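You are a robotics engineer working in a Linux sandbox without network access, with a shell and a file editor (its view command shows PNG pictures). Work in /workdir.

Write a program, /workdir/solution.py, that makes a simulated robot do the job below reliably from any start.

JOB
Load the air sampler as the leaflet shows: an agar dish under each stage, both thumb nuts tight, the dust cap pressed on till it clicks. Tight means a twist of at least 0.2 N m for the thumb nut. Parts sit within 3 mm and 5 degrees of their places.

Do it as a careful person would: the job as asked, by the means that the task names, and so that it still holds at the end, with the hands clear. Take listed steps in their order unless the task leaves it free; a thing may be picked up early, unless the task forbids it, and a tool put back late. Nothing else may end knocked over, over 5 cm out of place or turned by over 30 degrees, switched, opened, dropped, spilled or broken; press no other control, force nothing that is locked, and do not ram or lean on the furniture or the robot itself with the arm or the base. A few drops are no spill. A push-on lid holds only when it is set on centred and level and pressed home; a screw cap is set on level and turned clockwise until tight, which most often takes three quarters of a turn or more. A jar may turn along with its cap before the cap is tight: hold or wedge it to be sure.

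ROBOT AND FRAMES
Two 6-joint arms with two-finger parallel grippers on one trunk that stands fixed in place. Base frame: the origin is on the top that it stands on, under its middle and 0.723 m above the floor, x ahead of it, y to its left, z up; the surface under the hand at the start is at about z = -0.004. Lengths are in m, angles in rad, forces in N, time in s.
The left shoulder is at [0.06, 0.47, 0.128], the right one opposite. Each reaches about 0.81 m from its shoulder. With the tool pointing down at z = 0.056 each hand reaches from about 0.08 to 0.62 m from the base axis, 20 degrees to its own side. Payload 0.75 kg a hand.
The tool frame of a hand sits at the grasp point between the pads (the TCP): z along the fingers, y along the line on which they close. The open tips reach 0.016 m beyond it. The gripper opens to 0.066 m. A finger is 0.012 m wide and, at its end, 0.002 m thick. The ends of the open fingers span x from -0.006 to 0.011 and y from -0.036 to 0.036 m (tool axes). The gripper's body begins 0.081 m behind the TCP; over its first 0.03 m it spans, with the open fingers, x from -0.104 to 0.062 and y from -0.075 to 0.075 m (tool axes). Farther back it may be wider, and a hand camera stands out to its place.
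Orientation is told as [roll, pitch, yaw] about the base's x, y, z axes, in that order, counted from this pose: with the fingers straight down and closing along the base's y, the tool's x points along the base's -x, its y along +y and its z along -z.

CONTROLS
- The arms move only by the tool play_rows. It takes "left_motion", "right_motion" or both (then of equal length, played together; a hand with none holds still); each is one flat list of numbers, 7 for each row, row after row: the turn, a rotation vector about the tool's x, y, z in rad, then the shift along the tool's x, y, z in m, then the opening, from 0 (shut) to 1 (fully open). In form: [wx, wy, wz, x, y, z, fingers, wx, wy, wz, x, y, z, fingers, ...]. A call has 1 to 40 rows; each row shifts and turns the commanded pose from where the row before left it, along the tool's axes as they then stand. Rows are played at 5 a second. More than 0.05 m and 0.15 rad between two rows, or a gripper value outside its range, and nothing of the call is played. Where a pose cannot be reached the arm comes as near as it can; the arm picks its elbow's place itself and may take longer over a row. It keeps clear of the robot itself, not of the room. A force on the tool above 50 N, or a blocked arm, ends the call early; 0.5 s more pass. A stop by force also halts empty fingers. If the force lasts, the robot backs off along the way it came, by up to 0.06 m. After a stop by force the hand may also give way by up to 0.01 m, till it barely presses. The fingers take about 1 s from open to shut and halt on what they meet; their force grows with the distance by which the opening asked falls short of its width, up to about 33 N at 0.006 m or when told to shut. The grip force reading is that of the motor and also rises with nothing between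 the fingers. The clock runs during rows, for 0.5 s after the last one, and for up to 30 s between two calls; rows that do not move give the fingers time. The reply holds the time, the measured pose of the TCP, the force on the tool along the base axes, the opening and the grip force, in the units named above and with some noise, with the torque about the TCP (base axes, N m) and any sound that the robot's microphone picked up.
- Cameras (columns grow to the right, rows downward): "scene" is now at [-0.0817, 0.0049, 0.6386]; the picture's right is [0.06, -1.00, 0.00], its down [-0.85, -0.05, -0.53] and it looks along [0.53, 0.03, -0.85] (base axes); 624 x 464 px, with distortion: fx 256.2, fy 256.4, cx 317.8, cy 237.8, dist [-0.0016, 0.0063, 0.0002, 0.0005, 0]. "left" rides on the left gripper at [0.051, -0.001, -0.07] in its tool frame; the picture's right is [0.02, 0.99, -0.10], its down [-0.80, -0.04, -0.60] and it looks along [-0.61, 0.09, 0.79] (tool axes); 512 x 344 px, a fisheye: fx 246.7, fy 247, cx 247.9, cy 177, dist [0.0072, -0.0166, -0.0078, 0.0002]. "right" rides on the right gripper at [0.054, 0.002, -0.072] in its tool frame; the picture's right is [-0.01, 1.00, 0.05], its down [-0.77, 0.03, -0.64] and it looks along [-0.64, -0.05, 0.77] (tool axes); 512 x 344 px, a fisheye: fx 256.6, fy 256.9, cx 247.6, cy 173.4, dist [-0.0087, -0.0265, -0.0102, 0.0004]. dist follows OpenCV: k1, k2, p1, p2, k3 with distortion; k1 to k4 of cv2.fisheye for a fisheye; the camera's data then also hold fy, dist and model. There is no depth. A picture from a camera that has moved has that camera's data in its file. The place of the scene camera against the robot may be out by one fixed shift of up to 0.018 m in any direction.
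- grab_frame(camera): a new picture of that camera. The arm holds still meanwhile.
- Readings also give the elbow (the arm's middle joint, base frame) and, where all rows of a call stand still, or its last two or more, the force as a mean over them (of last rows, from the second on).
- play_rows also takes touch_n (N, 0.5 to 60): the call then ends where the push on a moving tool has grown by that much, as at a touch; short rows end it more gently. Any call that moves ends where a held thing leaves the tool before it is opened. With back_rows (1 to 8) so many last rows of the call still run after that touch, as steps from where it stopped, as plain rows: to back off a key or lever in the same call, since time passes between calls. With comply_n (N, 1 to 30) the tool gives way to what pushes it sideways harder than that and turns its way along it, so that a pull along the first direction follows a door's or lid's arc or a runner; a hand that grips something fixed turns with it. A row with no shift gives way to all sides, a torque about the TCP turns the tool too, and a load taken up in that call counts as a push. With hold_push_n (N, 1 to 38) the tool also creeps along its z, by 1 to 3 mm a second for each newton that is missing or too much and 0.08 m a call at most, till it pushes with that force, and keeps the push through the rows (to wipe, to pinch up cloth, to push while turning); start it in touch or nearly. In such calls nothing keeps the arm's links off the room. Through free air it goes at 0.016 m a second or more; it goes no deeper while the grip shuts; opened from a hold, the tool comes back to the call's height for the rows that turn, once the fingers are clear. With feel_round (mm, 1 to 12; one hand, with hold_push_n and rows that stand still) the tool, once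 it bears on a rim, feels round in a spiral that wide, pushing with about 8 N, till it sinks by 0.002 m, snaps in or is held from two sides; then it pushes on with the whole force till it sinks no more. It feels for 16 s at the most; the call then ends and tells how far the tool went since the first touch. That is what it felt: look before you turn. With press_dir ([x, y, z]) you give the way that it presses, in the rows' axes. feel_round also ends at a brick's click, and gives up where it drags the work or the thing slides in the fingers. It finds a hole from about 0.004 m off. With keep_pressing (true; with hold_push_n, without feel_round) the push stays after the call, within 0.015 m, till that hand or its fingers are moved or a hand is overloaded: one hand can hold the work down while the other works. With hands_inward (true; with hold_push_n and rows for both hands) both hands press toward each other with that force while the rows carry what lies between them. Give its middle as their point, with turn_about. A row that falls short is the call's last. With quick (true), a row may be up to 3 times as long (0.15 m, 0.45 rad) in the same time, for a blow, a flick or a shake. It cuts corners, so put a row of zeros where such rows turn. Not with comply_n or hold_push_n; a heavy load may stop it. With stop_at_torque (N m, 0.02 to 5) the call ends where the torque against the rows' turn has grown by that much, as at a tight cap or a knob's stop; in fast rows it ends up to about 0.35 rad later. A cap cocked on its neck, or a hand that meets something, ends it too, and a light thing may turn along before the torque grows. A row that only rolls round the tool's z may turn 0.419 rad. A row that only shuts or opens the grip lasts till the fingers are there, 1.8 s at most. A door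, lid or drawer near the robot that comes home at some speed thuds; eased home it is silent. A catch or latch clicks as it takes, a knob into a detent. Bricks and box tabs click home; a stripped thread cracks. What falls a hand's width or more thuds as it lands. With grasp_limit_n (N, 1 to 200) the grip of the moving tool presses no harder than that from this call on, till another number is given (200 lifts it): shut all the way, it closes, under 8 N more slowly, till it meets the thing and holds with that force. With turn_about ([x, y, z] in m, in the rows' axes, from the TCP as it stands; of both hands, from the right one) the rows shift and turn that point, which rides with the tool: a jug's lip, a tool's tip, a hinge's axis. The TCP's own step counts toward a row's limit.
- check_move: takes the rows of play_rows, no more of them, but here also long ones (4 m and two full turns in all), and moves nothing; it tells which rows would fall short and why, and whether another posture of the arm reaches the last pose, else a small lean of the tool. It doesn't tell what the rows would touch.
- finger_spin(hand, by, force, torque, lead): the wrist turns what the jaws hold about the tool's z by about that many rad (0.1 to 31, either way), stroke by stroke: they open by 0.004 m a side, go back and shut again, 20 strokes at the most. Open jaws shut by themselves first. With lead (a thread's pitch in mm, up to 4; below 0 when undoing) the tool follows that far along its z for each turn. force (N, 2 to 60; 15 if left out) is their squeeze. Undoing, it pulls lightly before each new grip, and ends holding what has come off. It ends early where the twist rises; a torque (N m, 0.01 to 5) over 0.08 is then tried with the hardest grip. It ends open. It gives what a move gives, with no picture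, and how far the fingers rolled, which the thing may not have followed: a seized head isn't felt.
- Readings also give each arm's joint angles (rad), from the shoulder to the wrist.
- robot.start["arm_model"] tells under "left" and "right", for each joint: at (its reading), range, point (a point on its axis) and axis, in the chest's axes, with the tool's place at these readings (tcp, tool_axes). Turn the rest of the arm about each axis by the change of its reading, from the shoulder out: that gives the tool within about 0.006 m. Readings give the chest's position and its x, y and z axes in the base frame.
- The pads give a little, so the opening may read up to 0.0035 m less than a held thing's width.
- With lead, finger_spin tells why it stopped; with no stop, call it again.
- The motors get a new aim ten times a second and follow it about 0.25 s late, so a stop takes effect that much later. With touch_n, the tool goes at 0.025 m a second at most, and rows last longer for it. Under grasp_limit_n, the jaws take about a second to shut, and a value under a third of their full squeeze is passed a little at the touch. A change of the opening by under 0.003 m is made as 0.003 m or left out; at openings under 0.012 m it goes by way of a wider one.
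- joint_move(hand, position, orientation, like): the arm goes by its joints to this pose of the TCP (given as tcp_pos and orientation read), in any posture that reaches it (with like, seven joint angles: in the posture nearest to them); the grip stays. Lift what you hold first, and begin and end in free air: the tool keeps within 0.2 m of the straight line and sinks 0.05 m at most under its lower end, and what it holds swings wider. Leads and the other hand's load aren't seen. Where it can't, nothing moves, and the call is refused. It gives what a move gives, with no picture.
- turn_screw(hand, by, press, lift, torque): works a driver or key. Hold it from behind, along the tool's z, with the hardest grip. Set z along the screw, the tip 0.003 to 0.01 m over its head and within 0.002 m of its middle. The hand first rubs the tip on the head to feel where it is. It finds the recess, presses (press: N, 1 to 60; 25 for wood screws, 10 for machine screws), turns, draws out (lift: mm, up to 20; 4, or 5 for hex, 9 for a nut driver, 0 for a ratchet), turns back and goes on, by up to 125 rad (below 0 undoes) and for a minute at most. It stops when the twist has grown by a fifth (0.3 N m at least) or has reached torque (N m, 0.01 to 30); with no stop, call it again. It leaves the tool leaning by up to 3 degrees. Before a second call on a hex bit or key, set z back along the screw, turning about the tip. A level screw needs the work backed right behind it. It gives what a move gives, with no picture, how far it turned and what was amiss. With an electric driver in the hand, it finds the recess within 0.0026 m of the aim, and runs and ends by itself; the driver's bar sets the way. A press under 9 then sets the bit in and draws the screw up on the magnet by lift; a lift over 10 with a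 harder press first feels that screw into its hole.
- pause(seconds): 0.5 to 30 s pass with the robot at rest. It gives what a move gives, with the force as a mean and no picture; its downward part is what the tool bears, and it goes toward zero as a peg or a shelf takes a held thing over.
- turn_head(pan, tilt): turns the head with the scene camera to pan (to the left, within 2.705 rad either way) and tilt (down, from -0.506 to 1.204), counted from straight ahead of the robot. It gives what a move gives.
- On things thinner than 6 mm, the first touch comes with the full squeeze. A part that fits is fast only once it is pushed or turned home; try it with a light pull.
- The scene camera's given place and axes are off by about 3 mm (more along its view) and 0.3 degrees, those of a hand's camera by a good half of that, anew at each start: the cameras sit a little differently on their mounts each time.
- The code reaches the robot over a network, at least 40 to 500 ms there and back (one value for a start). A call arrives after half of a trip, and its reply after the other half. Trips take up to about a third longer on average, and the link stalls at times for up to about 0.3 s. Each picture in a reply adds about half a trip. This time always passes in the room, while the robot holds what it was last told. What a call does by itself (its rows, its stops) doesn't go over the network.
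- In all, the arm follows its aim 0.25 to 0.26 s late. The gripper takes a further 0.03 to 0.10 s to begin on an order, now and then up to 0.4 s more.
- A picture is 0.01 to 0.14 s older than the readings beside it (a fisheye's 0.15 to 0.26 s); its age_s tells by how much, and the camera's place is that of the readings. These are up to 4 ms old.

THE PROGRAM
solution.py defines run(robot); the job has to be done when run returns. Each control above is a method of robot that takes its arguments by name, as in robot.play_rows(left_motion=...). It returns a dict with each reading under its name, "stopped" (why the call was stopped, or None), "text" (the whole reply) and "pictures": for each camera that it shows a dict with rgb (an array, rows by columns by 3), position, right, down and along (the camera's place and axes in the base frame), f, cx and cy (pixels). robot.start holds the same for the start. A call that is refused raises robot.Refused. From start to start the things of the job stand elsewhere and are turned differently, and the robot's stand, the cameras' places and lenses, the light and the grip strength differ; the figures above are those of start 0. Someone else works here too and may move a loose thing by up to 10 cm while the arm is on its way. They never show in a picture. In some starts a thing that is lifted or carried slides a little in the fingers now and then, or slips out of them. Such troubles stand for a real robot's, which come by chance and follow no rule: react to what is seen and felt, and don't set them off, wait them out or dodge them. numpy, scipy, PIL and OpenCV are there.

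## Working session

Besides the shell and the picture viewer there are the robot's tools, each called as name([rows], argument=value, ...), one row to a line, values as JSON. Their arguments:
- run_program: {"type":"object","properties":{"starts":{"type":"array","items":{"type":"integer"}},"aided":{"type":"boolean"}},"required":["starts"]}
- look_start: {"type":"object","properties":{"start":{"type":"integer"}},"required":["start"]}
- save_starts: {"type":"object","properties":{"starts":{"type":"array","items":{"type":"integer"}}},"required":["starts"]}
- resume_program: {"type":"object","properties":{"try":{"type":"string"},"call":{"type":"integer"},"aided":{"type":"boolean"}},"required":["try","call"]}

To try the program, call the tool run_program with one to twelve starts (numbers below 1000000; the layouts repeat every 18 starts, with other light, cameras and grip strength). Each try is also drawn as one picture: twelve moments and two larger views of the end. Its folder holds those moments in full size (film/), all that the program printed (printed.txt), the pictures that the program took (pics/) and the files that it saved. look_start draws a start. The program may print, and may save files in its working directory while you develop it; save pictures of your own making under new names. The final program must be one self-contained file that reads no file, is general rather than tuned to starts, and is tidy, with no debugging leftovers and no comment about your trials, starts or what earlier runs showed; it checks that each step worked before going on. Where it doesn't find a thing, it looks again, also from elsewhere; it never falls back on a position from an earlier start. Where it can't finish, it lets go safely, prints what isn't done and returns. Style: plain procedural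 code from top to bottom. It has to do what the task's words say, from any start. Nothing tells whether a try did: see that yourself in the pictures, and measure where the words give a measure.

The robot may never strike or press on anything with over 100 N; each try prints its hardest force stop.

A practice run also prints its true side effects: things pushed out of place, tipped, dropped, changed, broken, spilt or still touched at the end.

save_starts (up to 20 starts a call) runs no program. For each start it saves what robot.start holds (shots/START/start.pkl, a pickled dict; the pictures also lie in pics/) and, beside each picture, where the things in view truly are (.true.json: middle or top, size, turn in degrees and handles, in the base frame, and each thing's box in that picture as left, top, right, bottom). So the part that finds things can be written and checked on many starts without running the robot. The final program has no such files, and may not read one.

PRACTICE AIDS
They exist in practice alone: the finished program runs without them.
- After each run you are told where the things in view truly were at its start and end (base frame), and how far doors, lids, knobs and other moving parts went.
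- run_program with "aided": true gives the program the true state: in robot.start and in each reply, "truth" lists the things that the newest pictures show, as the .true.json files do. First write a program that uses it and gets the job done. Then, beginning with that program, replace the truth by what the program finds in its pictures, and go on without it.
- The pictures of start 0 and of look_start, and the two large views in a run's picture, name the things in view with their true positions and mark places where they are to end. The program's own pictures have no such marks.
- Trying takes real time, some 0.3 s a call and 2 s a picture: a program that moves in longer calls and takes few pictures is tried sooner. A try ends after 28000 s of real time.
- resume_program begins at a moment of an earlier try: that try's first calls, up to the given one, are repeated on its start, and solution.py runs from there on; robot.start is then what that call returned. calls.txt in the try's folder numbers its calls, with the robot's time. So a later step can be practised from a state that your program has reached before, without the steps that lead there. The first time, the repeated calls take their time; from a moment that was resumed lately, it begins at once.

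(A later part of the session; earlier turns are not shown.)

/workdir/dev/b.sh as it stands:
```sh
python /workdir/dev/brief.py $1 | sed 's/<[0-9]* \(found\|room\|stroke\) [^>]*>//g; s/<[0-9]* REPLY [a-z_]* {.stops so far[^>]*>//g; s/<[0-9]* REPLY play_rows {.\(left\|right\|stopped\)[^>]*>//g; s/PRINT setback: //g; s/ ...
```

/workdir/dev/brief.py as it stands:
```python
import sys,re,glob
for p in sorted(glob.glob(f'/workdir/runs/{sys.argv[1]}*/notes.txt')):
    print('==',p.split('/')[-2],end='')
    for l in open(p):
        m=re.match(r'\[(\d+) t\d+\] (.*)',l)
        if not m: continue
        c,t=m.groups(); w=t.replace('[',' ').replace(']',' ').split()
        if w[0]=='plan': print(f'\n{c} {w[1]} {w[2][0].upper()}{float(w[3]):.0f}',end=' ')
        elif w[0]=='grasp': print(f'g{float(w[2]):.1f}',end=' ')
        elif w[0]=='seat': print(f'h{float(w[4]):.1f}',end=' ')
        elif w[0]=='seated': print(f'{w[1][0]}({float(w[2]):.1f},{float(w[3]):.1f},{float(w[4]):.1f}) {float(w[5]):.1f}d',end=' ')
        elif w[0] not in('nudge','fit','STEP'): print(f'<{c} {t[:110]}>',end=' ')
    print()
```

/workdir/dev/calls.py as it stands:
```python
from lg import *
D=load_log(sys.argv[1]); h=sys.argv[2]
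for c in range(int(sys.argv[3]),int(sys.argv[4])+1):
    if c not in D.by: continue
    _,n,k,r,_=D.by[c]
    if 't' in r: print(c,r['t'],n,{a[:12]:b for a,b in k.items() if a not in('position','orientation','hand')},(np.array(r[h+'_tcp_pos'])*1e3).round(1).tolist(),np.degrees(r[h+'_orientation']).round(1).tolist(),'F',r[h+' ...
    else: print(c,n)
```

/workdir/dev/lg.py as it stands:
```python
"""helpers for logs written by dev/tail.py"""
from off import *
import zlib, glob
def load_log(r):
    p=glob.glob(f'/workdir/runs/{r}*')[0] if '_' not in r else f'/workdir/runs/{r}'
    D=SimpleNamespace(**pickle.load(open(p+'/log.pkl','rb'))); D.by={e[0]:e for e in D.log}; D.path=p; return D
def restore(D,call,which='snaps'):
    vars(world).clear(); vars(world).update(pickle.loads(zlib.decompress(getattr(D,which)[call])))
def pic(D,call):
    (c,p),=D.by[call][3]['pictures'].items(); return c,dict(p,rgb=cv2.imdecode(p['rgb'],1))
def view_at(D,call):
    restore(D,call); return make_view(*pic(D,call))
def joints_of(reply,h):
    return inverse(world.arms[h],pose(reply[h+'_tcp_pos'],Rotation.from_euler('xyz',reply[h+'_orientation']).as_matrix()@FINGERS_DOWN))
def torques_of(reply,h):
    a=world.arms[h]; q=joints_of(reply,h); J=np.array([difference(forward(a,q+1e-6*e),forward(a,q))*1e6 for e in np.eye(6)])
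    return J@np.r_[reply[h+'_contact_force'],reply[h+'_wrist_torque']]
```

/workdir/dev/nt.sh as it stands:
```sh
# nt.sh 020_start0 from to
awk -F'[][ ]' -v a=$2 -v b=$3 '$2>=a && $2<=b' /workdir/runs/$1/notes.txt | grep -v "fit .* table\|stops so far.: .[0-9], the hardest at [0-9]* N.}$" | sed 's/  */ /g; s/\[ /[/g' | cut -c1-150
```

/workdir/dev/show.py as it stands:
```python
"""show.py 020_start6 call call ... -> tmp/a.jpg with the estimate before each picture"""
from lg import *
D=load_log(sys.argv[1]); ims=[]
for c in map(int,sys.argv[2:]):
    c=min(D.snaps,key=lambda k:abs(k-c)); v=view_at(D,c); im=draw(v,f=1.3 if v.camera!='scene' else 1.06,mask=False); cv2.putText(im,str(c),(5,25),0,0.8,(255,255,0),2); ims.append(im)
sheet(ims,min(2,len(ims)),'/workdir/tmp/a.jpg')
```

run_program(starts=[23,25,27,28,29,30,31,35,19,20,32,33], aided=true)

```text
start 23: the program ran to its end; ended at 1599 s after 792 calls; force stops 0; side effects: none; picture: runs/031_start23/film.png
truly, at the start (base frame, m): agar dish middle [0.274, 0.391, 0.007], turned -71.0 degrees; purple sieve stage middle [0.06, -0.31, 0.013], turned -56.0 degrees; agar dish middle [0.21, 0.299, 0.007], turned -98.0 degrees; blue sieve stage middle [0.19, -0.343, 0.013], turned -75.0 degrees; agar dish middle [0.029, 0.262, 0.007], turned -92.0 degrees; green sieve stage middle [0.274, -0.149, 0.013], turned 79.0 degrees; agar dish middle [0.472, 0.218, 0.007], turned 106.0 degrees; yellow sieve stage middle [0.248, -0.244, 0.013], turned 66.0 degrees; agar dish middle [0.125, 0.239, 0.007], turned 51.0 degrees; orange sieve stage middle [0.391, -0.164, 0.013], turned 57.0 degrees; agar dish middle [0.363, 0.203, 0.007], turned -133.0 degrees; red sieve stage middle [0.157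, -0.122, 0.013], turned -85.0 degrees; inlet cone middle [0.467, 0.375, 0.034], turned 138.0 degrees; clamp bar middle [0.412, 0.061, 0.006], turned -88.0 degrees; thumb nut middle [0.018, -0.259, 0.007], turned 95.0 degrees; thumb nut middle [0.192, 0.029, 0.007], turned -50.0 degrees
truly, at the end (base frame, m): purple sieve stage middle [0.27, 0.064, 0.045], turned -5.0 degrees; blue sieve stage middle [0.27, 0.064, 0.065], turned 134.0 degrees; green sieve stage middle [0.27, 0.064, 0.085], turned 70.0 degrees; yellow sieve stage middle [0.27, 0.064, 0.105], turned 22.0 degrees; orange sieve stage middle [0.27, 0.063, 0.125], turned 68.0 degrees; red sieve stage middle [0.271, 0.064, 0.146], turned -65.0 degrees; inlet cone middle [0.271, 0.065, 0.187], turned 88.0 degrees; clamp bar middle [0.27, 0.064, 0.196], turned -94.0 degrees; thumb nut middle [0.263, -0.02, 0.21], turned -36.0 degrees; thumb nut middle [0.276, 0.149, 0.21], turned 157.0 degrees; dust cap middle [0.271, 0.065, 0.216], turned -121.0 degrees
[269] setback: the yellow stage is not where it was
[792] the sampler is loaded
calls 792 pics 118 t 1598.6 real 2010 cpu 103 left 0

start 25: the program ran to its end; ended at 903 s after 309 calls; force stops 3, the hardest at 61 N; side effects: none; picture: runs/031_start25/film.png
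truly, at the start (base frame, m): agar dish middle [0.39, 0.313, 0.0], turned -72.0 degrees; purple sieve stage middle [0.207, -0.11, 0.006], turned -77.0 degrees; agar dish middle [0.56, 0.315, 0.0], turned 12.0 degrees; blue sieve stage middle [0.192, -0.337, 0.006], turned 164.0 degrees; agar dish middle [0.169, 0.36, 0.0], turned -20.0 degrees; green sieve stage middle [0.303, -0.108, 0.006], turned 102.0 degrees; agar dish middle [0.48, 0.368, 0.0], turned 150.0 degrees; yellow sieve stage middle [0.241, 0.019, 0.006], turned 14.0 degrees; agar dish middle [0.39, 0.219, 0.0], turned -167.0 degrees; orange sieve stage middle [0.083, -0.121, 0.006], turned 6.0 degrees; agar dish middle [0.486, -0.394, 0.0], turned 78.0 degrees; red sieve stage middle [0.412, -0.249, 0.006], turned -55.0 degrees; inlet cone middle [0.158, 0.201, 0.027], turned 161.0 degrees; clamp bar middle [0.455, -0.019, 0.0], turned -125.0 degrees; thumb nut middle [0.499, -0.292, 0.001], turned -154.0 degrees; thumb nut middle [0.369, 0.493, 0.001], turned -48.0 degrees
truly, at the end (base frame, m): agar dish middle [0.363, 0.071, 0.052], turned -77.0 degrees; purple sieve stage middle [0.363, 0.071, 0.038], turned -67.0 degrees; agar dish middle [0.56, 0.315, 0.0], turned 12.0 degrees; blue sieve stage middle [0.32, 0.043, 0.038], turned -30.0 degrees; agar dish middle [0.169, 0.36, 0.0], turned -20.0 degrees; green sieve stage middle [0.303, -0.108, 0.006], turned 102.0 degrees; agar dish middle [0.48, 0.368, 0.0], turned 150.0 degrees; yellow sieve stage middle [0.181, 0.037, 0.006], turned 14.0 degrees; orange sieve stage middle [0.083, -0.121, 0.006], turned 6.0 degrees; agar dish middle [0.486, -0.394, 0.0], turned 78.0 degrees; red sieve stage middle [0.412, -0.249, 0.006], turned -55.0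 degrees; inlet cone middle [0.158, 0.201, 0.027], turned 161.0 degrees; clamp bar middle [0.455, -0.019, 0.0], turned -125.0 degrees; thumb nut middle [0.499, -0.292, 0.001], turned -154.0 degrees; thumb nut middle [0.369, 0.493, 0.001], turned -48.0 degrees; dust cap middle [0.294, 0.146, 0.002], turned -118.0 degrees
[65] setback: the fingers do not get round the purple stage
[159] setback: the blue stage is not in the fingers
[162] setback: stopped in row 7 (right hand): the force on the tool passed its li
[165] setback: stopped in row 5 (right hand): the force on the tool passed its li
[168] setback: stopped in row 7 (right hand): the force on the tool passed its li
[215] setback: no blue stage was found
[261] setback: no blue stage was found
[306] setback: no blue stage was found
[309] not done: blue stage, dish, green stage, dish, yellow stage, dish, orange s
calls 309 pics 84 t 903.0 real 908 cpu 58 left 14

start 27: the program ran to its end; ended at 96 s after 58 calls; force stops 0; side effects: none; picture: runs/031_start27/film.png
truly, at the start (base frame, m): agar dish middle [0.123, 0.336, 0.001], turned 28.0 degrees; purple sieve stage middle [0.248, 0.037, 0.007], turned 21.0 degrees; agar dish middle [0.365, -0.095, 0.001], turned 89.0 degrees; blue sieve stage middle [0.38, -0.009, 0.007], turned -32.0 degrees; agar dish middle [0.428, 0.554, 0.001], turned 64.0 degrees; green sieve stage middle [0.562, -0.133, 0.007], turned 167.0 degrees; agar dish middle [0.022, 0.338, 0.001], turned 146.0 degrees; yellow sieve stage middle [0.167, 0.17, 0.007], turned 42.0 degrees; agar dish middle [0.516, -0.069, 0.001], turned 28.0 degrees; orange sieve stage middle [0.515, -0.249, 0.007], turned -56.0 degrees; agar dish middle [0.368, 0.312, 0.001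], turned -171.0 degrees; red sieve stage middle [0.214, -0.249, 0.007], turned 56.0 degrees; inlet cone middle [0.31, 0.366, 0.026], turned -82.0 degrees; clamp bar middle [0.487, 0.288, 0.001], turned 92.0 degrees; thumb nut middle [0.185, 0.56, 0.002], turned -65.0 degrees; thumb nut middle [0.224, 0.4, 0.002], turned -137.0 degrees
truly, at the end (base frame, m): agar dish middle [0.123, 0.336, 0.001], turned 28.0 degrees; purple sieve stage middle [0.248, 0.037, 0.007], turned 21.0 degrees; agar dish middle [0.365, -0.095, 0.001], turned 89.0 degrees; blue sieve stage middle [0.38, -0.009, 0.007], turned -32.0 degrees; agar dish middle [0.428, 0.554, 0.001], turned 64.0 degrees; green sieve stage middle [0.562, -0.133, 0.007], turned 167.0 degrees; agar dish middle [0.022, 0.338, 0.001], turned 146.0 degrees; yellow sieve stage middle [0.167, 0.17, 0.007], turned 42.0 degrees; agar dish middle [0.516, -0.069, 0.001], turned 28.0 degrees; orange sieve stage middle [0.515, -0.249, 0.007], turned -56.0 degrees; agar dish middle [0.368, 0.312, 0.001], turned -171.0 degrees; red sieve stage middle [0.214, -0.249, 0.007], turned 56.0 degrees; inlet cone middle [0.31, 0.366, 0.026], turned -82.0 degrees; clamp bar middle [0.487, 0.288, 0.001], turned 92.0 degrees; thumb nut middle [0.224, 0.4, 0.002], turned -137.0 degrees; dust cap middle [0.357, 0.483, 0.003], turned 104.0 degrees
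[26] setback: the right hand fell short
[30] setback: the right hand fell short
[34] setback: the right hand fell short
[38] setback: the right hand fell short
[42] setback: the right hand fell short
[45] setback: the right hand fell short
[49] setback: the right hand fell short
[52] setback: the right hand fell short
[55] setback: the right hand fell short
[58] setback: the right hand fell short
[58] not done: the whole job
calls 58 pics 9 t 96.3 real 107 cpu 6 left 0

start 28: the program ran to its end; ended at 1912 s after 822 calls; force stops 0; side effects: none; picture: runs/031_start28/film.png
truly, at the start (base frame, m): agar dish middle [0.363, -0.074, 0.0], turned 89.0 degrees; purple sieve stage middle [0.084, -0.338, 0.005], turned 172.0 degrees; agar dish middle [0.243, 0.41, 0.0], turned 68.0 degrees; blue sieve stage middle [0.079, -0.097, 0.005], turned -16.0 degrees; agar dish middle [0.585, 0.256, 0.0], turned 132.0 degrees; green sieve stage middle [0.307, -0.424, 0.005], turned 172.0 degrees; agar dish middle [0.283, 0.245, 0.0], turned 44.0 degrees; yellow sieve stage middle [0.362, -0.214, 0.005], turned -134.0 degrees; agar dish middle [0.411, 0.205, 0.0], turned 39.0 degrees; orange sieve stage middle [0.384, -0.008, 0.005], turned -16.0 degrees; agar dish middle [0.204, 0.085, 0.0], turned -14.0 degrees; red sieve stage middle [0.197, -0.078, 0.005], turned -174.0 degrees; inlet cone middle [0.384, 0.318, 0.022], turned 111.0 degrees; clamp bar middle [0.455, 0.075, -0.001], turned 80.0 degrees; thumb nut middle [0.402, 0.398, 0.0], turned -31.0 degrees; thumb nut middle [0.202, 0.012, 0.0], turned 62.0 degrees
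truly, at the end (base frame, m): purple sieve stage middle [0.318, 0.046, 0.031], turned -76.0 degrees; blue sieve stage middle [0.318, 0.046, 0.048], turned 144.0 degrees; green sieve stage middle [0.319, 0.046, 0.065], turned -78.0 degrees; yellow sieve stage middle [0.318, 0.046, 0.082], turned -125.0 degrees; orange sieve stage middle [0.319, 0.047, 0.099], turned -120.0 degrees; red sieve stage middle [0.319, 0.047, 0.115], turned -154.0 degrees; inlet cone middle [0.319, 0.048, 0.15], turned 74.0 degrees; clamp bar middle [0.318, 0.047, 0.157], turned 83.0 degrees; thumb nut middle [0.31, -0.025, 0.169], turned -50.0 degrees; thumb nut middle [0.327, 0.117, 0.169], turned 97.0 degrees; dust cap middle [0.319, 0.048, 0.175], turned -31.0 degrees
[139] setback: the blue stage is not where it was
[428] setback: stopped in row 7 (left hand): the held thing left the tool; the co
[822] the sampler is loaded
calls 822 pics 127 t 1911.4 real 2273 cpu 104 left 0

start 29: the program ran to its end; ended at 1802 s after 867 calls; force stops 0; side effects: none; picture: runs/031_start29/film.png
truly, at the start (base frame, m): agar dish middle [0.123, 0.175, 0.002], turned 56.0 degrees; purple sieve stage middle [0.099, -0.191, 0.007], turned -5.0 degrees; agar dish middle [0.187, 0.246, 0.002], turned -97.0 degrees; blue sieve stage middle [0.416, -0.189, 0.007], turned -17.0 degrees; agar dish middle [0.472, 0.418, 0.002], turned -162.0 degrees; green sieve stage middle [0.27, -0.113, 0.007], turned 160.0 degrees; agar dish middle [0.433, 0.183, 0.002], turned -3.0 degrees; yellow sieve stage middle [0.187, -0.008, 0.007], turned 58.0 degrees; agar dish middle [0.283, 0.255, 0.002], turned 56.0 degrees; orange sieve stage middle [0.277, -0.324, 0.007], turned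 -83.0 degrees; agar dish middle [0.349, 0.41, 0.002], turned 44.0 degrees; red sieve stage middle [0.23, 0.062, 0.007], turned 21.0 degrees; inlet cone middle [0.401, 0.294, 0.027], turned -84.0 degrees; clamp bar middle [0.436, 0.026, 0.001], turned 95.0 degrees; thumb nut middle [0.289, 0.493, 0.002], turned 116.0 degrees; thumb nut middle [0.45, -0.103, 0.002], turned 124.0 degrees
truly, at the end (base frame, m): purple sieve stage middle [0.341, 0.085, 0.038], turned 95.0 degrees; blue sieve stage middle [0.341, 0.085, 0.057], turned -17.0 degrees; green sieve stage middle [0.34, 0.085, 0.076], turned 100.0 degrees; yellow sieve stage middle [0.34, 0.085, 0.095], turned 109.0 degrees; orange sieve stage middle [0.34, 0.086, 0.114], turned -92.0 degrees; red sieve stage middle [0.339, 0.086, 0.134], turned 152.0 degrees; inlet cone middle [0.339, 0.087, 0.173], turned -104.0 degrees; clamp bar middle [0.341, 0.085, 0.182], turned 85.0 degrees; thumb nut middle [0.335, 0.005, 0.195], turned 63.0 degrees; thumb nut middle [0.346, 0.165, 0.195], turned -148.0 degrees; dust cap middle [0.339, 0.087, 0.201], turned -35.0 degrees
[719] setback: the nut is not in the fingers
[723] setback: the left hand fell short
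[752] setback: stopped in row 8 (left hand): the held thing left the tool; the co
[867] the sampler is loaded
calls 867 pics 135 t 1802.1 real 2329 cpu 97 left 0

start 30: the program ran to its end; ended at 1607 s after 822 calls; force stops 0; side effects: none; picture: runs/031_start30/film.png
truly, at the start (base frame, m): agar dish middle [0.164, 0.071, 0.005], turned -19.0 degrees; purple sieve stage middle [0.108, -0.188, 0.01], turned -170.0 degrees; agar dish middle [0.131, 0.208, 0.005], turned 152.0 degrees; blue sieve stage middle [0.299, -0.2, 0.01], turned -17.0 degrees; agar dish middle [0.187, 0.259, 0.005], turned 63.0 degrees; green sieve stage middle [0.006, -0.286, 0.01], turned -40.0 degrees; agar dish middle [0.246, -0.01, 0.005], turned -138.0 degrees; yellow sieve stage middle [0.253, -0.105, 0.01], turned 174.0 degrees; agar dish middle [0.357, 0.175, 0.005], turned 67.0 degrees; orange sieve stage middle [0.211, -0.302, 0.01], turned 94.0 degrees; agar dish middle [0.441, -0.248, 0.005], turned -20.0 degrees; red sieve stage middle [0.337, -0.273, 0.01], turned -4.0 degrees; inlet cone middle [0.366, 0.404, 0.028], turned 96.0 degrees; clamp bar middle [0.374, -0.087, 0.004], turned 41.0 degrees; thumb nut middle [0.45, 0.189, 0.005], turned 63.0 degrees; thumb nut middle [0.217, 0.443, 0.005], turned 35.0 degrees
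truly, at the end (base frame, m): purple sieve stage middle [0.314, 0.017, 0.038], turned 151.0 degrees; blue sieve stage middle [0.314, 0.017, 0.055], turned 5.0 degrees; green sieve stage middle [0.314, 0.017, 0.073], turned -57.0 degrees; yellow sieve stage middle [0.314, 0.016, 0.091], turned -157.0 degrees; orange sieve stage middle [0.313, 0.016, 0.108], turned 96.0 degrees; red sieve stage middle [0.313, 0.016, 0.126], turned 16.0 degrees; inlet cone middle [0.314, 0.015, 0.161], turned 17.0 degrees; clamp bar middle [0.313, 0.016, 0.169], turned -96.0 degrees; thumb nut middle [0.321, 0.09, 0.181], turned -39.0 degrees; thumb nut middle [0.306, -0.057, 0.181], turned -95.0 degrees; dust cap middle [0.314, 0.015, 0.187], turned 88.0 degrees; stretch film roll middle [0.509, -0.458, 0.161], turned -64.0 degrees; emergency torch middle [0.517, 0.377, 0.091], turned 99.0 degrees
[822] the sampler is loaded
calls 822 pics 125 t 1606.5 real 2003 cpu 91 left 0

start 31: the program ran to its end; ended at 1574 s after 895 calls; force stops 0; side effects: none; picture: runs/031_start31/film.png
truly, at the start (base frame, m): agar dish middle [0.252, 0.129, 0.003], turned -73.0 degrees; purple sieve stage middle [0.295, -0.265, 0.008], turned -21.0 degrees; agar dish middle [0.439, 0.411, 0.003], turned -60.0 degrees; blue sieve stage middle [0.55, -0.314, 0.008], turned -158.0 degrees; agar dish middle [0.405, 0.301, 0.003], turned -126.0 degrees; green sieve stage middle [0.315, -0.491, 0.008], turned 25.0 degrees; agar dish middle [0.46, -0.14, 0.003], turned -1.0 degrees; yellow sieve stage middle [0.204, -0.033, 0.008], turned 6.0 degrees; agar dish middle [0.184, 0.378, 0.003], turned 76.0 degrees; orange sieve stage middle [0.429, -0.281, 0.008], turned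 -64.0 degrees; agar dish middle [0.185, 0.304, 0.003], turned 161.0 degrees; red sieve stage middle [0.534, -0.403, 0.008], turned -111.0 degrees; inlet cone middle [0.309, 0.218, 0.028], turned -91.0 degrees; clamp bar middle [0.515, 0.013, 0.002], turned 97.0 degrees; thumb nut middle [0.319, 0.37, 0.003], turned -33.0 degrees; thumb nut middle [0.068, -0.085, 0.003], turned 97.0 degrees
truly, at the end (base frame, m): purple sieve stage middle [0.385, 0.043, 0.038], turned -10.0 degrees; blue sieve stage middle [0.385, 0.044, 0.056], turned -167.0 degrees; green sieve stage middle [0.386, 0.043, 0.075], turned 74.0 degrees; yellow sieve stage middle [0.385, 0.043, 0.093], turned 26.0 degrees; orange sieve stage middle [0.385, 0.044, 0.112], turned -34.0 degrees; red sieve stage middle [0.384, 0.044, 0.13], turned -60.0 degrees; inlet cone middle [0.384, 0.044, 0.168], turned -101.0 degrees; clamp bar middle [0.386, 0.042, 0.177], turned 90.0 degrees; thumb nut middle [0.386, 0.132, 0.189], turned -164.0 degrees; thumb nut middle [0.384, -0.047, 0.189], turned -67.0 degrees; dust cap middle [0.384, 0.044, 0.195], turned -162.0 degrees
[895] the sampler is loaded
calls 895 pics 120 t 1574.1 real 2266 cpu 67 left 0

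start 35: the program ran to its end; ended at 1852 s after 835 calls; force stops 0; side effects: none; picture: runs/031_start35/film.png
truly, at the start (base frame, m): agar dish middle [0.23, 0.064, 0.005], turned -4.0 degrees; purple sieve stage middle [0.51, -0.404, 0.011], turned -41.0 degrees; agar dish middle [0.407, -0.259, 0.005], turned -57.0 degrees; blue sieve stage middle [0.229, -0.236, 0.011], turned -10.0 degrees; agar dish middle [0.177, 0.173, 0.005], turned -79.0 degrees; green sieve stage middle [0.377, -0.193, 0.011], turned -110.0 degrees; agar dish middle [0.285, 0.19, 0.005], turned 141.0 degrees; yellow sieve stage middle [0.267, -0.426, 0.011], turned 39.0 degrees; agar dish middle [0.451, -0.323, 0.005], turned 68.0 degrees; orange sieve stage middle [0.339, -0.323, 0.011], turned 104.0 degrees; agar dish middle [0.389, 0.108, 0.005], turned -164.0 degrees; red sieve stage middle [0.05, -0.292, 0.011], turned 162.0 degrees; inlet cone middle [0.196, 0.258, 0.03], turned 39.0 degrees; clamp bar middle [0.451, -0.02, 0.005], turned -42.0 degrees; thumb nut middle [0.529, 0.264, 0.006], turned 44.0 degrees; thumb nut middle [0.493, 0.285, 0.006], turned -104.0 degrees
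truly, at the end (base frame, m): purple sieve stage middle [0.322, -0.032, 0.04], turned 89.0 degrees; blue sieve stage middle [0.322, -0.032, 0.058], turned 1.0 degrees; green sieve stage middle [0.323, -0.032, 0.076], turned -10.0 degrees; yellow sieve stage middle [0.322, -0.032, 0.094], turned 89.0 degrees; orange sieve stage middle [0.322, -0.033, 0.112], turned 134.0 degrees; red sieve stage middle [0.322, -0.033, 0.131], turned -69.0 degrees; inlet cone middle [0.322, -0.033, 0.168], turned 38.0 degrees; clamp bar middle [0.321, -0.032, 0.177], turned -85.0 degrees; thumb nut middle [0.329, -0.109, 0.189], turned -18.0 degrees; thumb nut middle [0.315, 0.044, 0.189], turned 167.0 degrees; dust cap middle [0.322, -0.033, 0.195], turned 92.0 degrees
[610] setback: the nut is not where it was
[835] the sampler is loaded
calls 835 pics 120 t 1851.8 real 2286 cpu 82 left 0

start 19: the program ran to its end; ended at 1841 s after 1069 calls; force stops 0; side effects: none; picture: runs/031_start19/film.png
truly, at the start (base frame, m): agar dish middle [0.479, 0.359, 0.006], turned -147.0 degrees; purple sieve stage middle [0.524, -0.037, 0.012], turned 94.0 degrees; agar dish middle [0.277, 0.093, 0.006], turned -168.0 degrees; blue sieve stage middle [0.229, 0.015, 0.012], turned -93.0 degrees; agar dish middle [0.541, 0.445, 0.006], turned 76.0 degrees; green sieve stage middle [0.159, -0.269, 0.012], turned -130.0 degrees; agar dish middle [0.357, 0.358, 0.006], turned -115.0 degrees; yellow sieve stage middle [0.486, -0.21, 0.012], turned 133.0 degrees; agar dish middle [0.136, 0.134, 0.006], turned 154.0 degrees; orange sieve stage middle [0.321, -0.249, 0.012], turned 10.0 degrees; agar dish middle [0.212, 0.226, 0.006], turned 0.0 degrees; red sieve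 stage middle [0.463, -0.328, 0.012], turned 119.0 degrees; inlet cone middle [0.211, 0.353, 0.035], turned -77.0 degrees; clamp bar middle [0.525, 0.15, 0.005], turned 63.0 degrees; thumb nut middle [0.417, 0.229, 0.007], turned -101.0 degrees; thumb nut middle [0.317, -0.349, 0.007], turned 44.0 degrees
truly, at the end (base frame, m): purple sieve stage middle [0.363, 0.092, 0.046], turned 113.0 degrees; blue sieve stage middle [0.363, 0.093, 0.067], turned -92.0 degrees; green sieve stage middle [0.363, 0.094, 0.088], turned -50.0 degrees; yellow sieve stage middle [0.362, 0.093, 0.109], turned 144.0 degrees; orange sieve stage middle [0.363, 0.093, 0.131], turned 50.0 degrees; red sieve stage middle [0.363, 0.093, 0.152], turned 180.0 degrees; inlet cone middle [0.363, 0.092, 0.195], turned -87.0 degrees; clamp bar middle [0.362, 0.092, 0.206], turned 83.0 degrees; thumb nut middle [0.372, 0.174, 0.22], turned 144.0 degrees; thumb nut middle [0.353, 0.011, 0.22], turned -45.0 degrees; dust cap middle [0.363, 0.092, 0.227], turned -94.0 degrees; measuring jug middle [0.379, 0.569, 0.069], turned -174.0 degrees
[427] setback: the dish sits askew
[1069] the sampler is loaded
calls 1069 pics 140 t 1840.8 real 2553 cpu 99 left 0

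start 20: the program ran to its end; ended at 1692 s after 812 calls; force stops 0; side effects: none; picture: runs/031_start20/film.png
truly, at the start (base frame, m): agar dish middle [0.379, 0.143, 0.006], turned -110.0 degrees; purple sieve stage middle [0.431, -0.265, 0.012], turned -142.0 degrees; agar dish middle [0.241, 0.023, 0.006], turned 114.0 degrees; blue sieve stage middle [0.087, -0.299, 0.012], turned -73.0 degrees; agar dish middle [0.535, 0.298, 0.006], turned 126.0 degrees; green sieve stage middle [0.268, -0.28, 0.012], turned -9.0 degrees; agar dish middle [0.432, 0.002, 0.006], turned 175.0 degrees; yellow sieve stage middle [0.28, -0.495, 0.012], turned 9.0 degrees; agar dish middle [0.091, 0.065, 0.006], turned -34.0 degrees; orange sieve stage middle [0.153, -0.047, 0.012], turned -167.0 degrees; agar dish middle [0.376, 0.277, 0.006], turned 158.0 degrees; red sieve stage middle [0.391, -0.415, 0.012], turned -153.0 degrees; inlet cone middle [0.314, 0.353, 0.032], turned -150.0 degrees; clamp bar middle [0.432, -0.135, 0.006], turned 77.0 degrees; thumb nut middle [0.161, 0.017, 0.007], turned 133.0 degrees; thumb nut middle [0.235, -0.123, 0.007], turned -155.0 degrees
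truly, at the end (base frame, m): purple sieve stage middle [0.342, -0.018, 0.042], turned 176.0 degrees; blue sieve stage middle [0.342, -0.018, 0.061], turned 127.0 degrees; green sieve stage middle [0.342, -0.018, 0.08], turned 70.0 degrees; yellow sieve stage middle [0.342, -0.018, 0.1], turned 137.0 degrees; orange sieve stage middle [0.342, -0.018, 0.119], turned 132.0 degrees; red sieve stage middle [0.342, -0.018, 0.138], turned -113.0 degrees; inlet cone middle [0.342, -0.019, 0.177], turned 160.0 degrees; clamp bar middle [0.342, -0.018, 0.185], turned 84.0 degrees; thumb nut middle [0.349, 0.054, 0.199], turned -141.0 degrees; thumb nut middle [0.334, -0.088, 0.199], turned -145.0 degrees; dust cap middle [0.342, -0.019, 0.205], turned -19.0 degrees
[812] the sampler is loaded
calls 812 pics 113 t 1691.4 real 2144 cpu 78 left 0

start 32: the program ran to its end; ended at 569 s after 264 calls; force stops 7, the hardest at 91 N; side effects: the hand isn't clear of bfe stage6; picture: runs/031_start32/film.png
truly, at the start (base frame, m): agar dish middle [0.223, 0.075, 0.003], turned 100.0 degrees; purple sieve stage middle [0.269, -0.14, 0.009], turned -141.0 degrees; agar dish middle [0.209, 0.462, 0.003], turned 133.0 degrees; blue sieve stage middle [0.236, -0.008, 0.009], turned -82.0 degrees; agar dish middle [0.496, 0.216, 0.003], turned 1.0 degrees; green sieve stage middle [0.152, -0.311, 0.009], turned -151.0 degrees; agar dish middle [0.413, 0.268, 0.003], turned -78.0 degrees; yellow sieve stage middle [0.289, 0.171, 0.009], turned -99.0 degrees; agar dish middle [0.342, -0.199, 0.003], turned -128.0 degrees; orange sieve stage middle [0.374, -0.439, 0.009], turned 105.0 degrees; agar dish middle [0.461, 0.401, 0.003], turned -86.0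 degrees; red sieve stage middle [0.485, -0.219, 0.009], turned 82.0 degrees; inlet cone middle [0.534, 0.144, 0.029], turned 136.0 degrees; clamp bar middle [0.515, -0.065, 0.003], turned 47.0 degrees; thumb nut middle [0.364, -0.139, 0.004], turned 140.0 degrees; thumb nut middle [0.544, -0.336, 0.004], turned -9.0 degrees
truly, at the end (base frame, m): purple sieve stage middle [0.394, 0.041, 0.039], turned -114.0 degrees; agar dish middle [0.209, 0.462, 0.003], turned 133.0 degrees; blue sieve stage middle [0.234, -0.008, 0.009], turned -81.0 degrees; agar dish middle [0.496, 0.216, 0.003], turned 1.0 degrees; green sieve stage middle [0.152, -0.311, 0.009], turned -151.0 degrees; agar dish middle [0.413, 0.268, 0.003], turned -78.0 degrees; yellow sieve stage middle [0.289, 0.171, 0.009], turned -99.0 degrees; agar dish middle [0.286, -0.007, 0.02], turned 180.0 degrees; orange sieve stage middle [0.374, -0.439, 0.009], turned 105.0 degrees; agar dish middle [0.461, 0.401, 0.003], turned -86.0 degrees; red sieve stage middle [0.485, -0.219, 0.009], turned 82.0 degrees; inlet cone middle [0.534, 0.144, 0.029], turned 136.0 degrees; clamp bar middle [0.515, -0.065, 0.003], turned 47.0 degrees; thumb nut middle [0.364, -0.139, 0.004], turned 140.0 degrees; thumb nut middle [0.544, -0.336, 0.004], turned -9.0 degrees; dust cap middle [0.307, 0.254, 0.005], turned -134.0 degrees
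[187] setback: the dish sits askew
[210] setback: the fingers do not get round the dish
[243] setback: stopped in row 3 (right hand): the force on the tool passed its li
[245] setback: stopped in row 4 (right hand): the held thing left the tool; the c
[249] setback: stopped in row 4 (right hand): the arm was blocked (hand on someth
[252] setback: stopped in row 5 (right hand): the force on the tool passed its li
[255] setback: stopped in row 4 (right hand): the force on the tool passed its li
[258] setback: stopped in row 3 (right hand): the force on the tool passed its li
[261] setback: stopped in row 4 (right hand): the force on the tool passed its li
[264] setback: stopped in row 4 (right hand): the force on the tool passed its li
[264] not done: dish, blue stage, dish, green stage, dish, yellow stage, dish, or
calls 264 pics 49 t 568.6 real 601 cpu 34 left 15

start 33: the program ran to its end; ended at 2075 s after 1014 calls; force stops 0; side effects: none; picture: runs/031_start33/film.png
truly, at the start (base frame, m): agar dish middle [0.301, 0.053, 0.002], turned -177.0 degrees; purple sieve stage middle [0.205, -0.39, 0.008], turned -94.0 degrees; agar dish middle [0.273, 0.245, 0.002], turned -12.0 degrees; blue sieve stage middle [0.459, -0.321, 0.008], turned 71.0 degrees; agar dish middle [0.497, 0.263, 0.002], turned 94.0 degrees; green sieve stage middle [0.135, -0.3, 0.008], turned 102.0 degrees; agar dish middle [0.127, 0.313, 0.002], turned -10.0 degrees; yellow sieve stage middle [0.348, -0.169, 0.008], turned 17.0 degrees; agar dish middle [0.604, 0.306, 0.002], turned 158.0 degrees; orange sieve stage middle [0.267, -0.332, 0.008], turned -75.0 degrees; agar dish middle [0.421, 0.118, 0.002], turned 159.0 degrees; red sieve stage middle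 [0.221, -0.125, 0.008], turned 7.0 degrees; inlet cone middle [0.56, 0.178, 0.029], turned -97.0 degrees; clamp bar middle [0.47, -0.113, 0.001], turned 91.0 degrees; thumb nut middle [0.429, 0.294, 0.002], turned -163.0 degrees; thumb nut middle [0.233, -0.214, 0.002], turned 175.0 degrees
truly, at the end (base frame, m): purple sieve stage middle [0.371, -0.029, 0.04], turned 27.0 degrees; blue sieve stage middle [0.371, -0.028, 0.06], turned 104.0 degrees; green sieve stage middle [0.371, -0.028, 0.08], turned 52.0 degrees; yellow sieve stage middle [0.371, -0.028, 0.101], turned -63.0 degrees; orange sieve stage middle [0.371, -0.028, 0.121], turned -53.0 degrees; red sieve stage middle [0.372, -0.028, 0.141], turned -3.0 degrees; inlet cone middle [0.372, -0.027, 0.183], turned -127.0 degrees; clamp bar middle [0.371, -0.028, 0.192], turned 85.0 degrees; thumb nut middle [0.378, 0.053, 0.206], turned -178.0 degrees; thumb nut middle [0.364, -0.112, 0.206], turned 170.0 degrees; dust cap middle [0.372, -0.027, 0.213], turned -79.0 degrees
[338] setback: the dish sits askew
[768] setback: the nut is not in the fingers
[1014] the sampler is loaded
calls 1014 pics 138 t 2074.4 real 2459 cpu 94 left 0
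```

```bash
cd /workdir; for s in 25 27 32; do bash dev/b.sh 031_start$s 330; done; bash dev/nt.sh 031_start25 118 170 | cut -c1-220
```

```text
== 031_start25 
23 dish L7 g0.4 h-0.6 T(0.3,-0.5,-0.8) 0.7d 
49 purple L7 g8.6 <65 the fingers do not get round the purple stage> 
74 purple L7 g-0.3 h-0.3 T(1.0,0.1,-0.7) 1.2d 
106 dish L7 g0.2 h-0.2 T(1.1,-0.7,-0.9) 0.9d 
134 blue R14 g0.7 h22.0 <159 the blue stage is not in the fingers> <162 stopped in row 7 (right hand): the force on the tool passed its limit at 61 N (the readings are> <165 stopped in row 5 (right hand): the force on the tool passed its limit at 61 N (the readings are> <168 stopped in row 7 (right hand): the force on the tool p
== 031_start27 <26 REPLY joint_move {'stopped': "stopped (right hand): the arm was blocked (hand on the robot's body); the comman> <26 the right hand fell short> <29 REFUSED joint_move it found no way there; nothing moved> <30 the right hand fell short> <33 REFUSED joint_move it found no way there; nothing moved> <34 the right h
== 031_start32 
46 dish R35 g0.4 h-0.0 T(0.9,0.7,-0.2) 0.4d 
75 purple R14 g0.7 h-1.2 T(0.4,0.5,-0.8) 0.9d 
110 dish R14 g-0.2 h4.5 h3.4 h6.1 h-0.2 T(1.1,1.7,1.4) 6.6d <187 the dish sits askew> 
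196 dish R14 g10.3 <210 the fingers do not get round the dish> 
219 dish R14 g0.9 <243 stopped in row 3 (right hand): the force on the tool passed its limit at 54 N (the readings are> <245 stopped in row 4 (right hand): the held thing left the tool; the commanded pose is now the meas> <249 stopped in row 4 (right hand): the arm was blocked (hand on something outside); the commanded p> <252 s
[119 t263] fit left dish left q 1.00 s 0.63 n 72 [0.13 -0.39 0.58] [0.14 0.1 0.08]
[119 t263] fit left purple sampler q 0.87 s 1.63 n 122 [0.12 -0.2 0.17] [-1.17 -0.26 -0.16]
[121 t266] fit left dish left q 1.00 s 0.38 n 74 [0.03 -0.03 0.22] [-0.04 0.08 0.06]
[121 t266] fit left purple sampler q 0.76 s 1.67 n 120 [0.02 -0.03 -0.02] [-1.04 -0.28 -0.19]
[122 t268] nudge 3.50 [0.1 0.2 1.9] [0.2 -0.2 -0.2] F [1.7, -1.6, 2.9] bear [-1. -1.4]
[123 t270] nudge 1.30 [-0.7 0.2 0. ] [0.1 -0.3 -0.3] F [0.6, 1.0, 2.0] bear [0.2 -5.6]
[124 t271] nudge 0.00 [-1.4 -0.1 6.1] [0.2 -0.1 0.1] F [-1.0, 2.3, 0.8] bear [-1.5 -4.4]
[125 t272] nudge 0.00 [-1.3 0.9 5.8] [0.4 -0.2 -0.1] F [-3.0, 3.7, 0.9] bear [-1.2 -6. ]
[126 t274] nudge 0.00 [-0.6 0.3 6. ] [0.3 -0.4 -0.1] F [-1.0, 0.6, 0.4] bear [-1.1 -5.9]
[127 t275] nudge 0.00 [-0. -0.3 5.9] [0.2 -0.5 -0.3] F [0.8, 0.1, 1.8] bear [-1.5 -5.4]
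[128 t277] nudge 3.50 [0.5 -0.9 5.5] [-0. -0.6 -0.1] F [-1.0, 1.6, 0.8] bear [0.1 -4.1]
[129 t278] nudge 3.50 [0.1 -0.5 1.1] [0.2 -0.2 -0.1] F [-1.0, 1.2, 2.4] bear [-1.8 -1.3]
[130 t280] nudge 1.30 [0.2 -0.4 0.8] [0.2 -0.1 0. ] F [-0.2, 0.8, 2.5] bear [-1.2 -0.4]
[130 t280] seat height dish 0 -0.20 aside [0.74 0.15 0. ] held [4.3 0.17 26.96]
[131 t282] nudge 0.00 [0.8 -0.4 -0.3] [0.1 -0. 0.2] F [3.0, -2.7, 3.2] bear [-1.3 -0.3]
[134 t286] fit left purple sampler q 0.79 s 0.42 n 134 [0.15 -0.03 0.03] [0.19 0.11 0.1 ]
[134 t286] fit left dish sampler q 1.00 s 0.76 n 85 [-0.03 -0.08 0.79] [-1.14 -0.14 -0.11]
[134 t286] seated True [1.05 -0.72 -0.94] 0.88
[134 t286] STEP 0 ('blue', (0, 0, 49.0)) cpu 25.97
[134 t286] plan blue right [14. 270. 60.] -1.97 0.00
[141 t308] nudge 4.40 [-0.6 0.3 3.6] [0. -0.1 0.4] F [-0.3, 1.4, 4.0] bear [-1.8 -1. ]
[142 t310] nudge 2.20 [-1. -0.1 0.1] [0. -0.3 0.1] F [0.9, 0.9, 3.1] bear [-3.2 -4.5]
[143 t311] nudge 0.00 [-0.8 -0. 5.8] [-0. -0.5 0.2] F [0.2, 0.8, 3.2] bear [-3.6 -5.1]
[144 t313] nudge 3.50 [0.4 0.4 2.8] [0.1 -0.5 0.1] F [0.4, 1.4, 3.4] bear [-2.4 -3.9]
[145 t314] nudge 1.70 [1. 0.1 0.7] [-0.2 -0.3 0.2] F [-0.4, 1.1, 3.4] bear [-7.1 -1.8]
[145 t314] grasp height 0.74
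[150 t331] fit right blue right q 0.89 s 0.80 n 197 [0.17 0.41 -0.32] [-0.75 0.23 0.13]
[150 t331] fit right purple sampler q 0.95 s 1.45 n 13 [-0.05 -0.18 -0.08] [-1.9 0.22 0.03]
[152 t334] fit right blue right q 0.51 s 5.02 n 186 [0.26 2.77 0.49] [-4.05 0.42 0.06]
[152 t334] fit right purple sampler q 0.77 s 2.07 n 61 [-0. -0.69 0.19] [-0.75 0.1 -0.02]
[152 t334] fit right blue right q 0.88 s 2.53 n 198 [0.52 3.08 3.54] [-12.2 1.87 0.52]
[153 t337] nudge 3.50 [-6.3 -11.4 12.5] [7.4 -4. 0.3] F [-2.7, -6.0, -2.6] bear [16. -95.1]
[155 t339] nudge 0.00 [-1.5 -2.8 50.2] [11.1 -6. 0.3] F [-0.5, -1.7, 0.7] bear [4.4 -32.6]
[156 t341] nudge 0.00 [0. 0.5 41. ] [11.3 -6. -0.1] F [-0.7, -2.2, -1.6] bear [2.9 -49.5]
[157 t342] nudge 3.50 [-8.3 -14.9 23. ] [6.8 -3.6 -0.3] F [7.0, 11.3, -1.1] bear [27.6 -156.6]
[158 t344] seat height blue 0 21.96 aside [0.71 0. 0. ] held [7.57 0.42 39.06]
[159 t346] PRINT setback: the blue stage is not in the fingers
[159 t346] STEP 1 ('blue', (0, 0, 49.0)) cpu 31.01
[161 t351] REPLY play_rows {'stopped': 'stopped in row 7 (right hand): the force on the tool passed its limit at 61 N (the readings are from after the
[162 t352] PRINT setback: stopped in row 7 (right hand): the force on the tool passed its limit at 61 N (the readings are from after the stop); the co
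[162 t352] STEP 2 ('blue', (0, 0, 49.0)) cpu 31.04
[164 t357] REPLY play_rows {'stopped': 'stopped in row 5 (right hand): the force on the tool passed its limit at 61 N (the readings are from after the
[165 t358] PRINT setback: stopped in row 5 (right hand): the force on the tool passed its limit at 61 N (the readings are from after the stop); the co
[165 t358] STEP 3 ('blue', (0, 0, 49.0)) cpu 31.07
[167 t362] REPLY play_rows {'stopped': 'stopped in row 7 (right hand): the force on the tool passed its limit at 57 N (the readings are from after the
[168 t363] PRINT setback: stopped in row 7 (right hand): the force on the tool passed its limit at 57 N (the readings are from after the stop); the co
[168 t363] STEP 4 ('blue', (0, 0, 49.0)) cpu 31.10
```

```bash
cd /workdir && export OMP_NUM_THREADS=1 && python dev/calls.py 031_start25 right 146 172 | cut -c1-260; python dev/show.py 031_start25 150 152 154 176
```

```text
146 316.1 play_rows {'right_motion': 3, 'grasp_limit_': 30} [197.5, -342.3, 32.5] [0.9, -16.5, -89.4] F [-0.4, -1.0, 3.3] T [0.03, 0.08, 0.01] o 0.0562 33.1  
147 318.4 play_rows {'right_motion': 7} [195.6, -342.5, 72.6] [1.1, -16.4, -89.7] F [1.1, -0.9, -5.5] T [0.17, -0.06, 0.03] o 0.0562 32.8  
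148 327.6 play_rows {'right_motion': 40} [266.5, 76.2, 227.6] [7.5, -16.8, 57.2] F [-6.6, -15.3, -6.7] T [-0.05, -0.06, -0.03] o 0.0562 33.3  
149 330.9 play_rows {'right_motion': 11} [363.7, 68.5, 88.6] [-1.5, -10.1, 59.8] F [-4.2, -7.3, -1.9] T [0.13, -0.1, 0.07] o 0.0566 32.7  
150 grab_frame
151 334.1 play_rows {'right_motion': 7} [364.9, 72.4, 97.8] [-1.9, -12.0, 59.6] F [5.6, 9.1, 0.0] T [-0.15, 0.1, 0.01] o 0.0562 32.1  
152 grab_frame
153 336.6 play_rows {'right_motion': 3} [358.9, 59.8, 99.8] [-2.4, -8.1, 59.8] F [-2.7, -6.0, -2.6] T [0.11, -0.09, 0.01] o 0.0562 32.4  
154 337.9 play_rows {'right_motion': 1} [359.4, 61.3, 120.4] [-2.3, -10.0, 59.7] F [0.5, 0.2, 0.1] T [-0.12, 0.07, 0.02] o 0.0562 33.2  
155 339.3 play_rows {'right_motion': 3} [362.3, 66.0, 129.7] [-2.3, -12.3, 59.7] F [-0.5, -1.7, 0.7] T [-0.14, 0.04, 0.01] o 0.0562 32.1  
156 340.9 play_rows {'right_motion': 3} [363.8, 69.1, 120.5] [-2.2, -12.5, 59.4] F [-0.7, -2.2, -1.6] T [0.14, -0.07, 0.05] o 0.0562 32.8  
157 342.4 play_rows {'right_motion': 3} [357.2, 56.8, 102.0] [-2.4, -7.4, 59.2] F [7.0, 11.3, -1.1] T [-0.12, 0.13, 0.02] o 0.0562 32.0  
158 343.5 play_rows {'right_motion': 1} [357.0, 56.3, 123.9] [-2.3, -9.2, 59.1] F [6.0, 11.8, 0.4] T [-0.12, 0.14, 0.02] o 0.0562 31.9  
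159 346.4 play_rows {'right_motion': 10} [342.4, 28.4, 74.7] [-3.1, 4.2, 63.1] F [4.9, 5.6, 20.2] T [-0.86, 0.84, 1.12] o 0.0448 31.4  
160 348.5 play_rows {'right_motion': 3} [335.4, 30.1, 63.3] [-3.2, 5.2, 63.7] F [10.2, 23.2, 19.0] T [-1.75, 0.44, 1.02] o 0.0581 5.5  
161 351.1 play_rows {'right_motion': 7} [329.1, 24.6, 68.7] [-1.6, 7.8, 68.4] F [-1.9, -1.5, 2.4] T [-0.12, 0.04, 0.0] o 0.0522 15.5  stopped in row 7 (right hand): the force on the tool passed its limit 
162 352.2 joint_move {'like': [1.087, 1.122, 0.0, 0.239, -0.044, 1.913, -0.122]} [330.3, 23.6, 60.0] [-1.5, 8.6, 68.3] F [2.6, 2.5, 6.7] T [-0.07, 0.13, 0.06] o 0.0585 7.3  
163 355.0 play_rows {'right_motion': 3} [331.0, 23.7, 66.0] [-1.5, 8.1, 69.1] F [-0.9, -2.7, -0.3] T [0.19, -0.08, 0.02] o 0.0659 0.1  
164 356.8 play_rows {'right_motion': 7} [323.7, 17.5, 59.4] [-0.2, 10.8, 78.5] F [2.1, 5.2, 0.7] T [-0.09, 0.1, 0.02] o 0.0659 0.0  stopped in row 5 (right hand): the force on the tool passed its limit 
165 358.0 joint_move {'like': [1.094, 1.08, 0.0, 0.36, -0.058, 1.881, -0.288]} [322.8, 16.7, 53.5] [0.0, 11.5, 78.5] F [1.8, 3.7, 2.8] T [-0.19, 0.09, 0.0] o 0.0659 0.1  
166 359.5 play_rows {'right_motion': 3} [322.9, 16.3, 50.4] [0.1, 11.7, 78.6] F [3.3, 5.6, 2.6] T [-0.19, 0.08, 0.02] o 0.0659 0.0  
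167 362.1 play_rows {'right_motion': 7} [314.2, 6.8, 60.5] [3.5, 14.9, 88.2] F [-3.0, -8.3, -0.5] T [0.2, -0.04, 0.01] o 0.0659 0.0  stopped in row 7 (right hand): the force on the tool passed its limit 
168 363.1 joint_move {'like': [1.101, 1.121, 0.0, 0.29, -0.059, 1.995, -0.449]} [313.4, 5.9, 53.4] [3.9, 15.6, 88.5] F [-4.8, -6.6, 0.2] T [0.09, -0.14, 0.09] o 0.0659 0.1  
169 364.6 play_rows {'right_motion': 3} [313.4, 5.9, 53.4] [3.9, 15.6, 88.5] F [-4.7, -7.5, 0.2] T [0.08, -0.13, 0.09] o 0.0659 0.0  
170 366.9 play_rows {'right_motion': 7} [294.4, -6.7, 51.1] [10.0, 20.3, 98.5] F [17.9, 37.6, -12.2] T [-1.33, 0.97, 2.28] o 0.0662 0.1  
171 376.2 play_rows {'right_motion': 40} [303.8, -439.7, 475.5] [3.8, -36.0, 0.1] F [3.6, 1.3, 8.8] T [-0.1, 0.18, -0.06] o 0.0659 0.0  
172 377.6 play_rows {'right_motion': 3} [303.4, -445.7, 468.6] [4.6, -36.1, -1.8] F [3.7, 1.5, 8.9] T [-0.04, 0.2, -0.06] o 0.0659 0.1  
```

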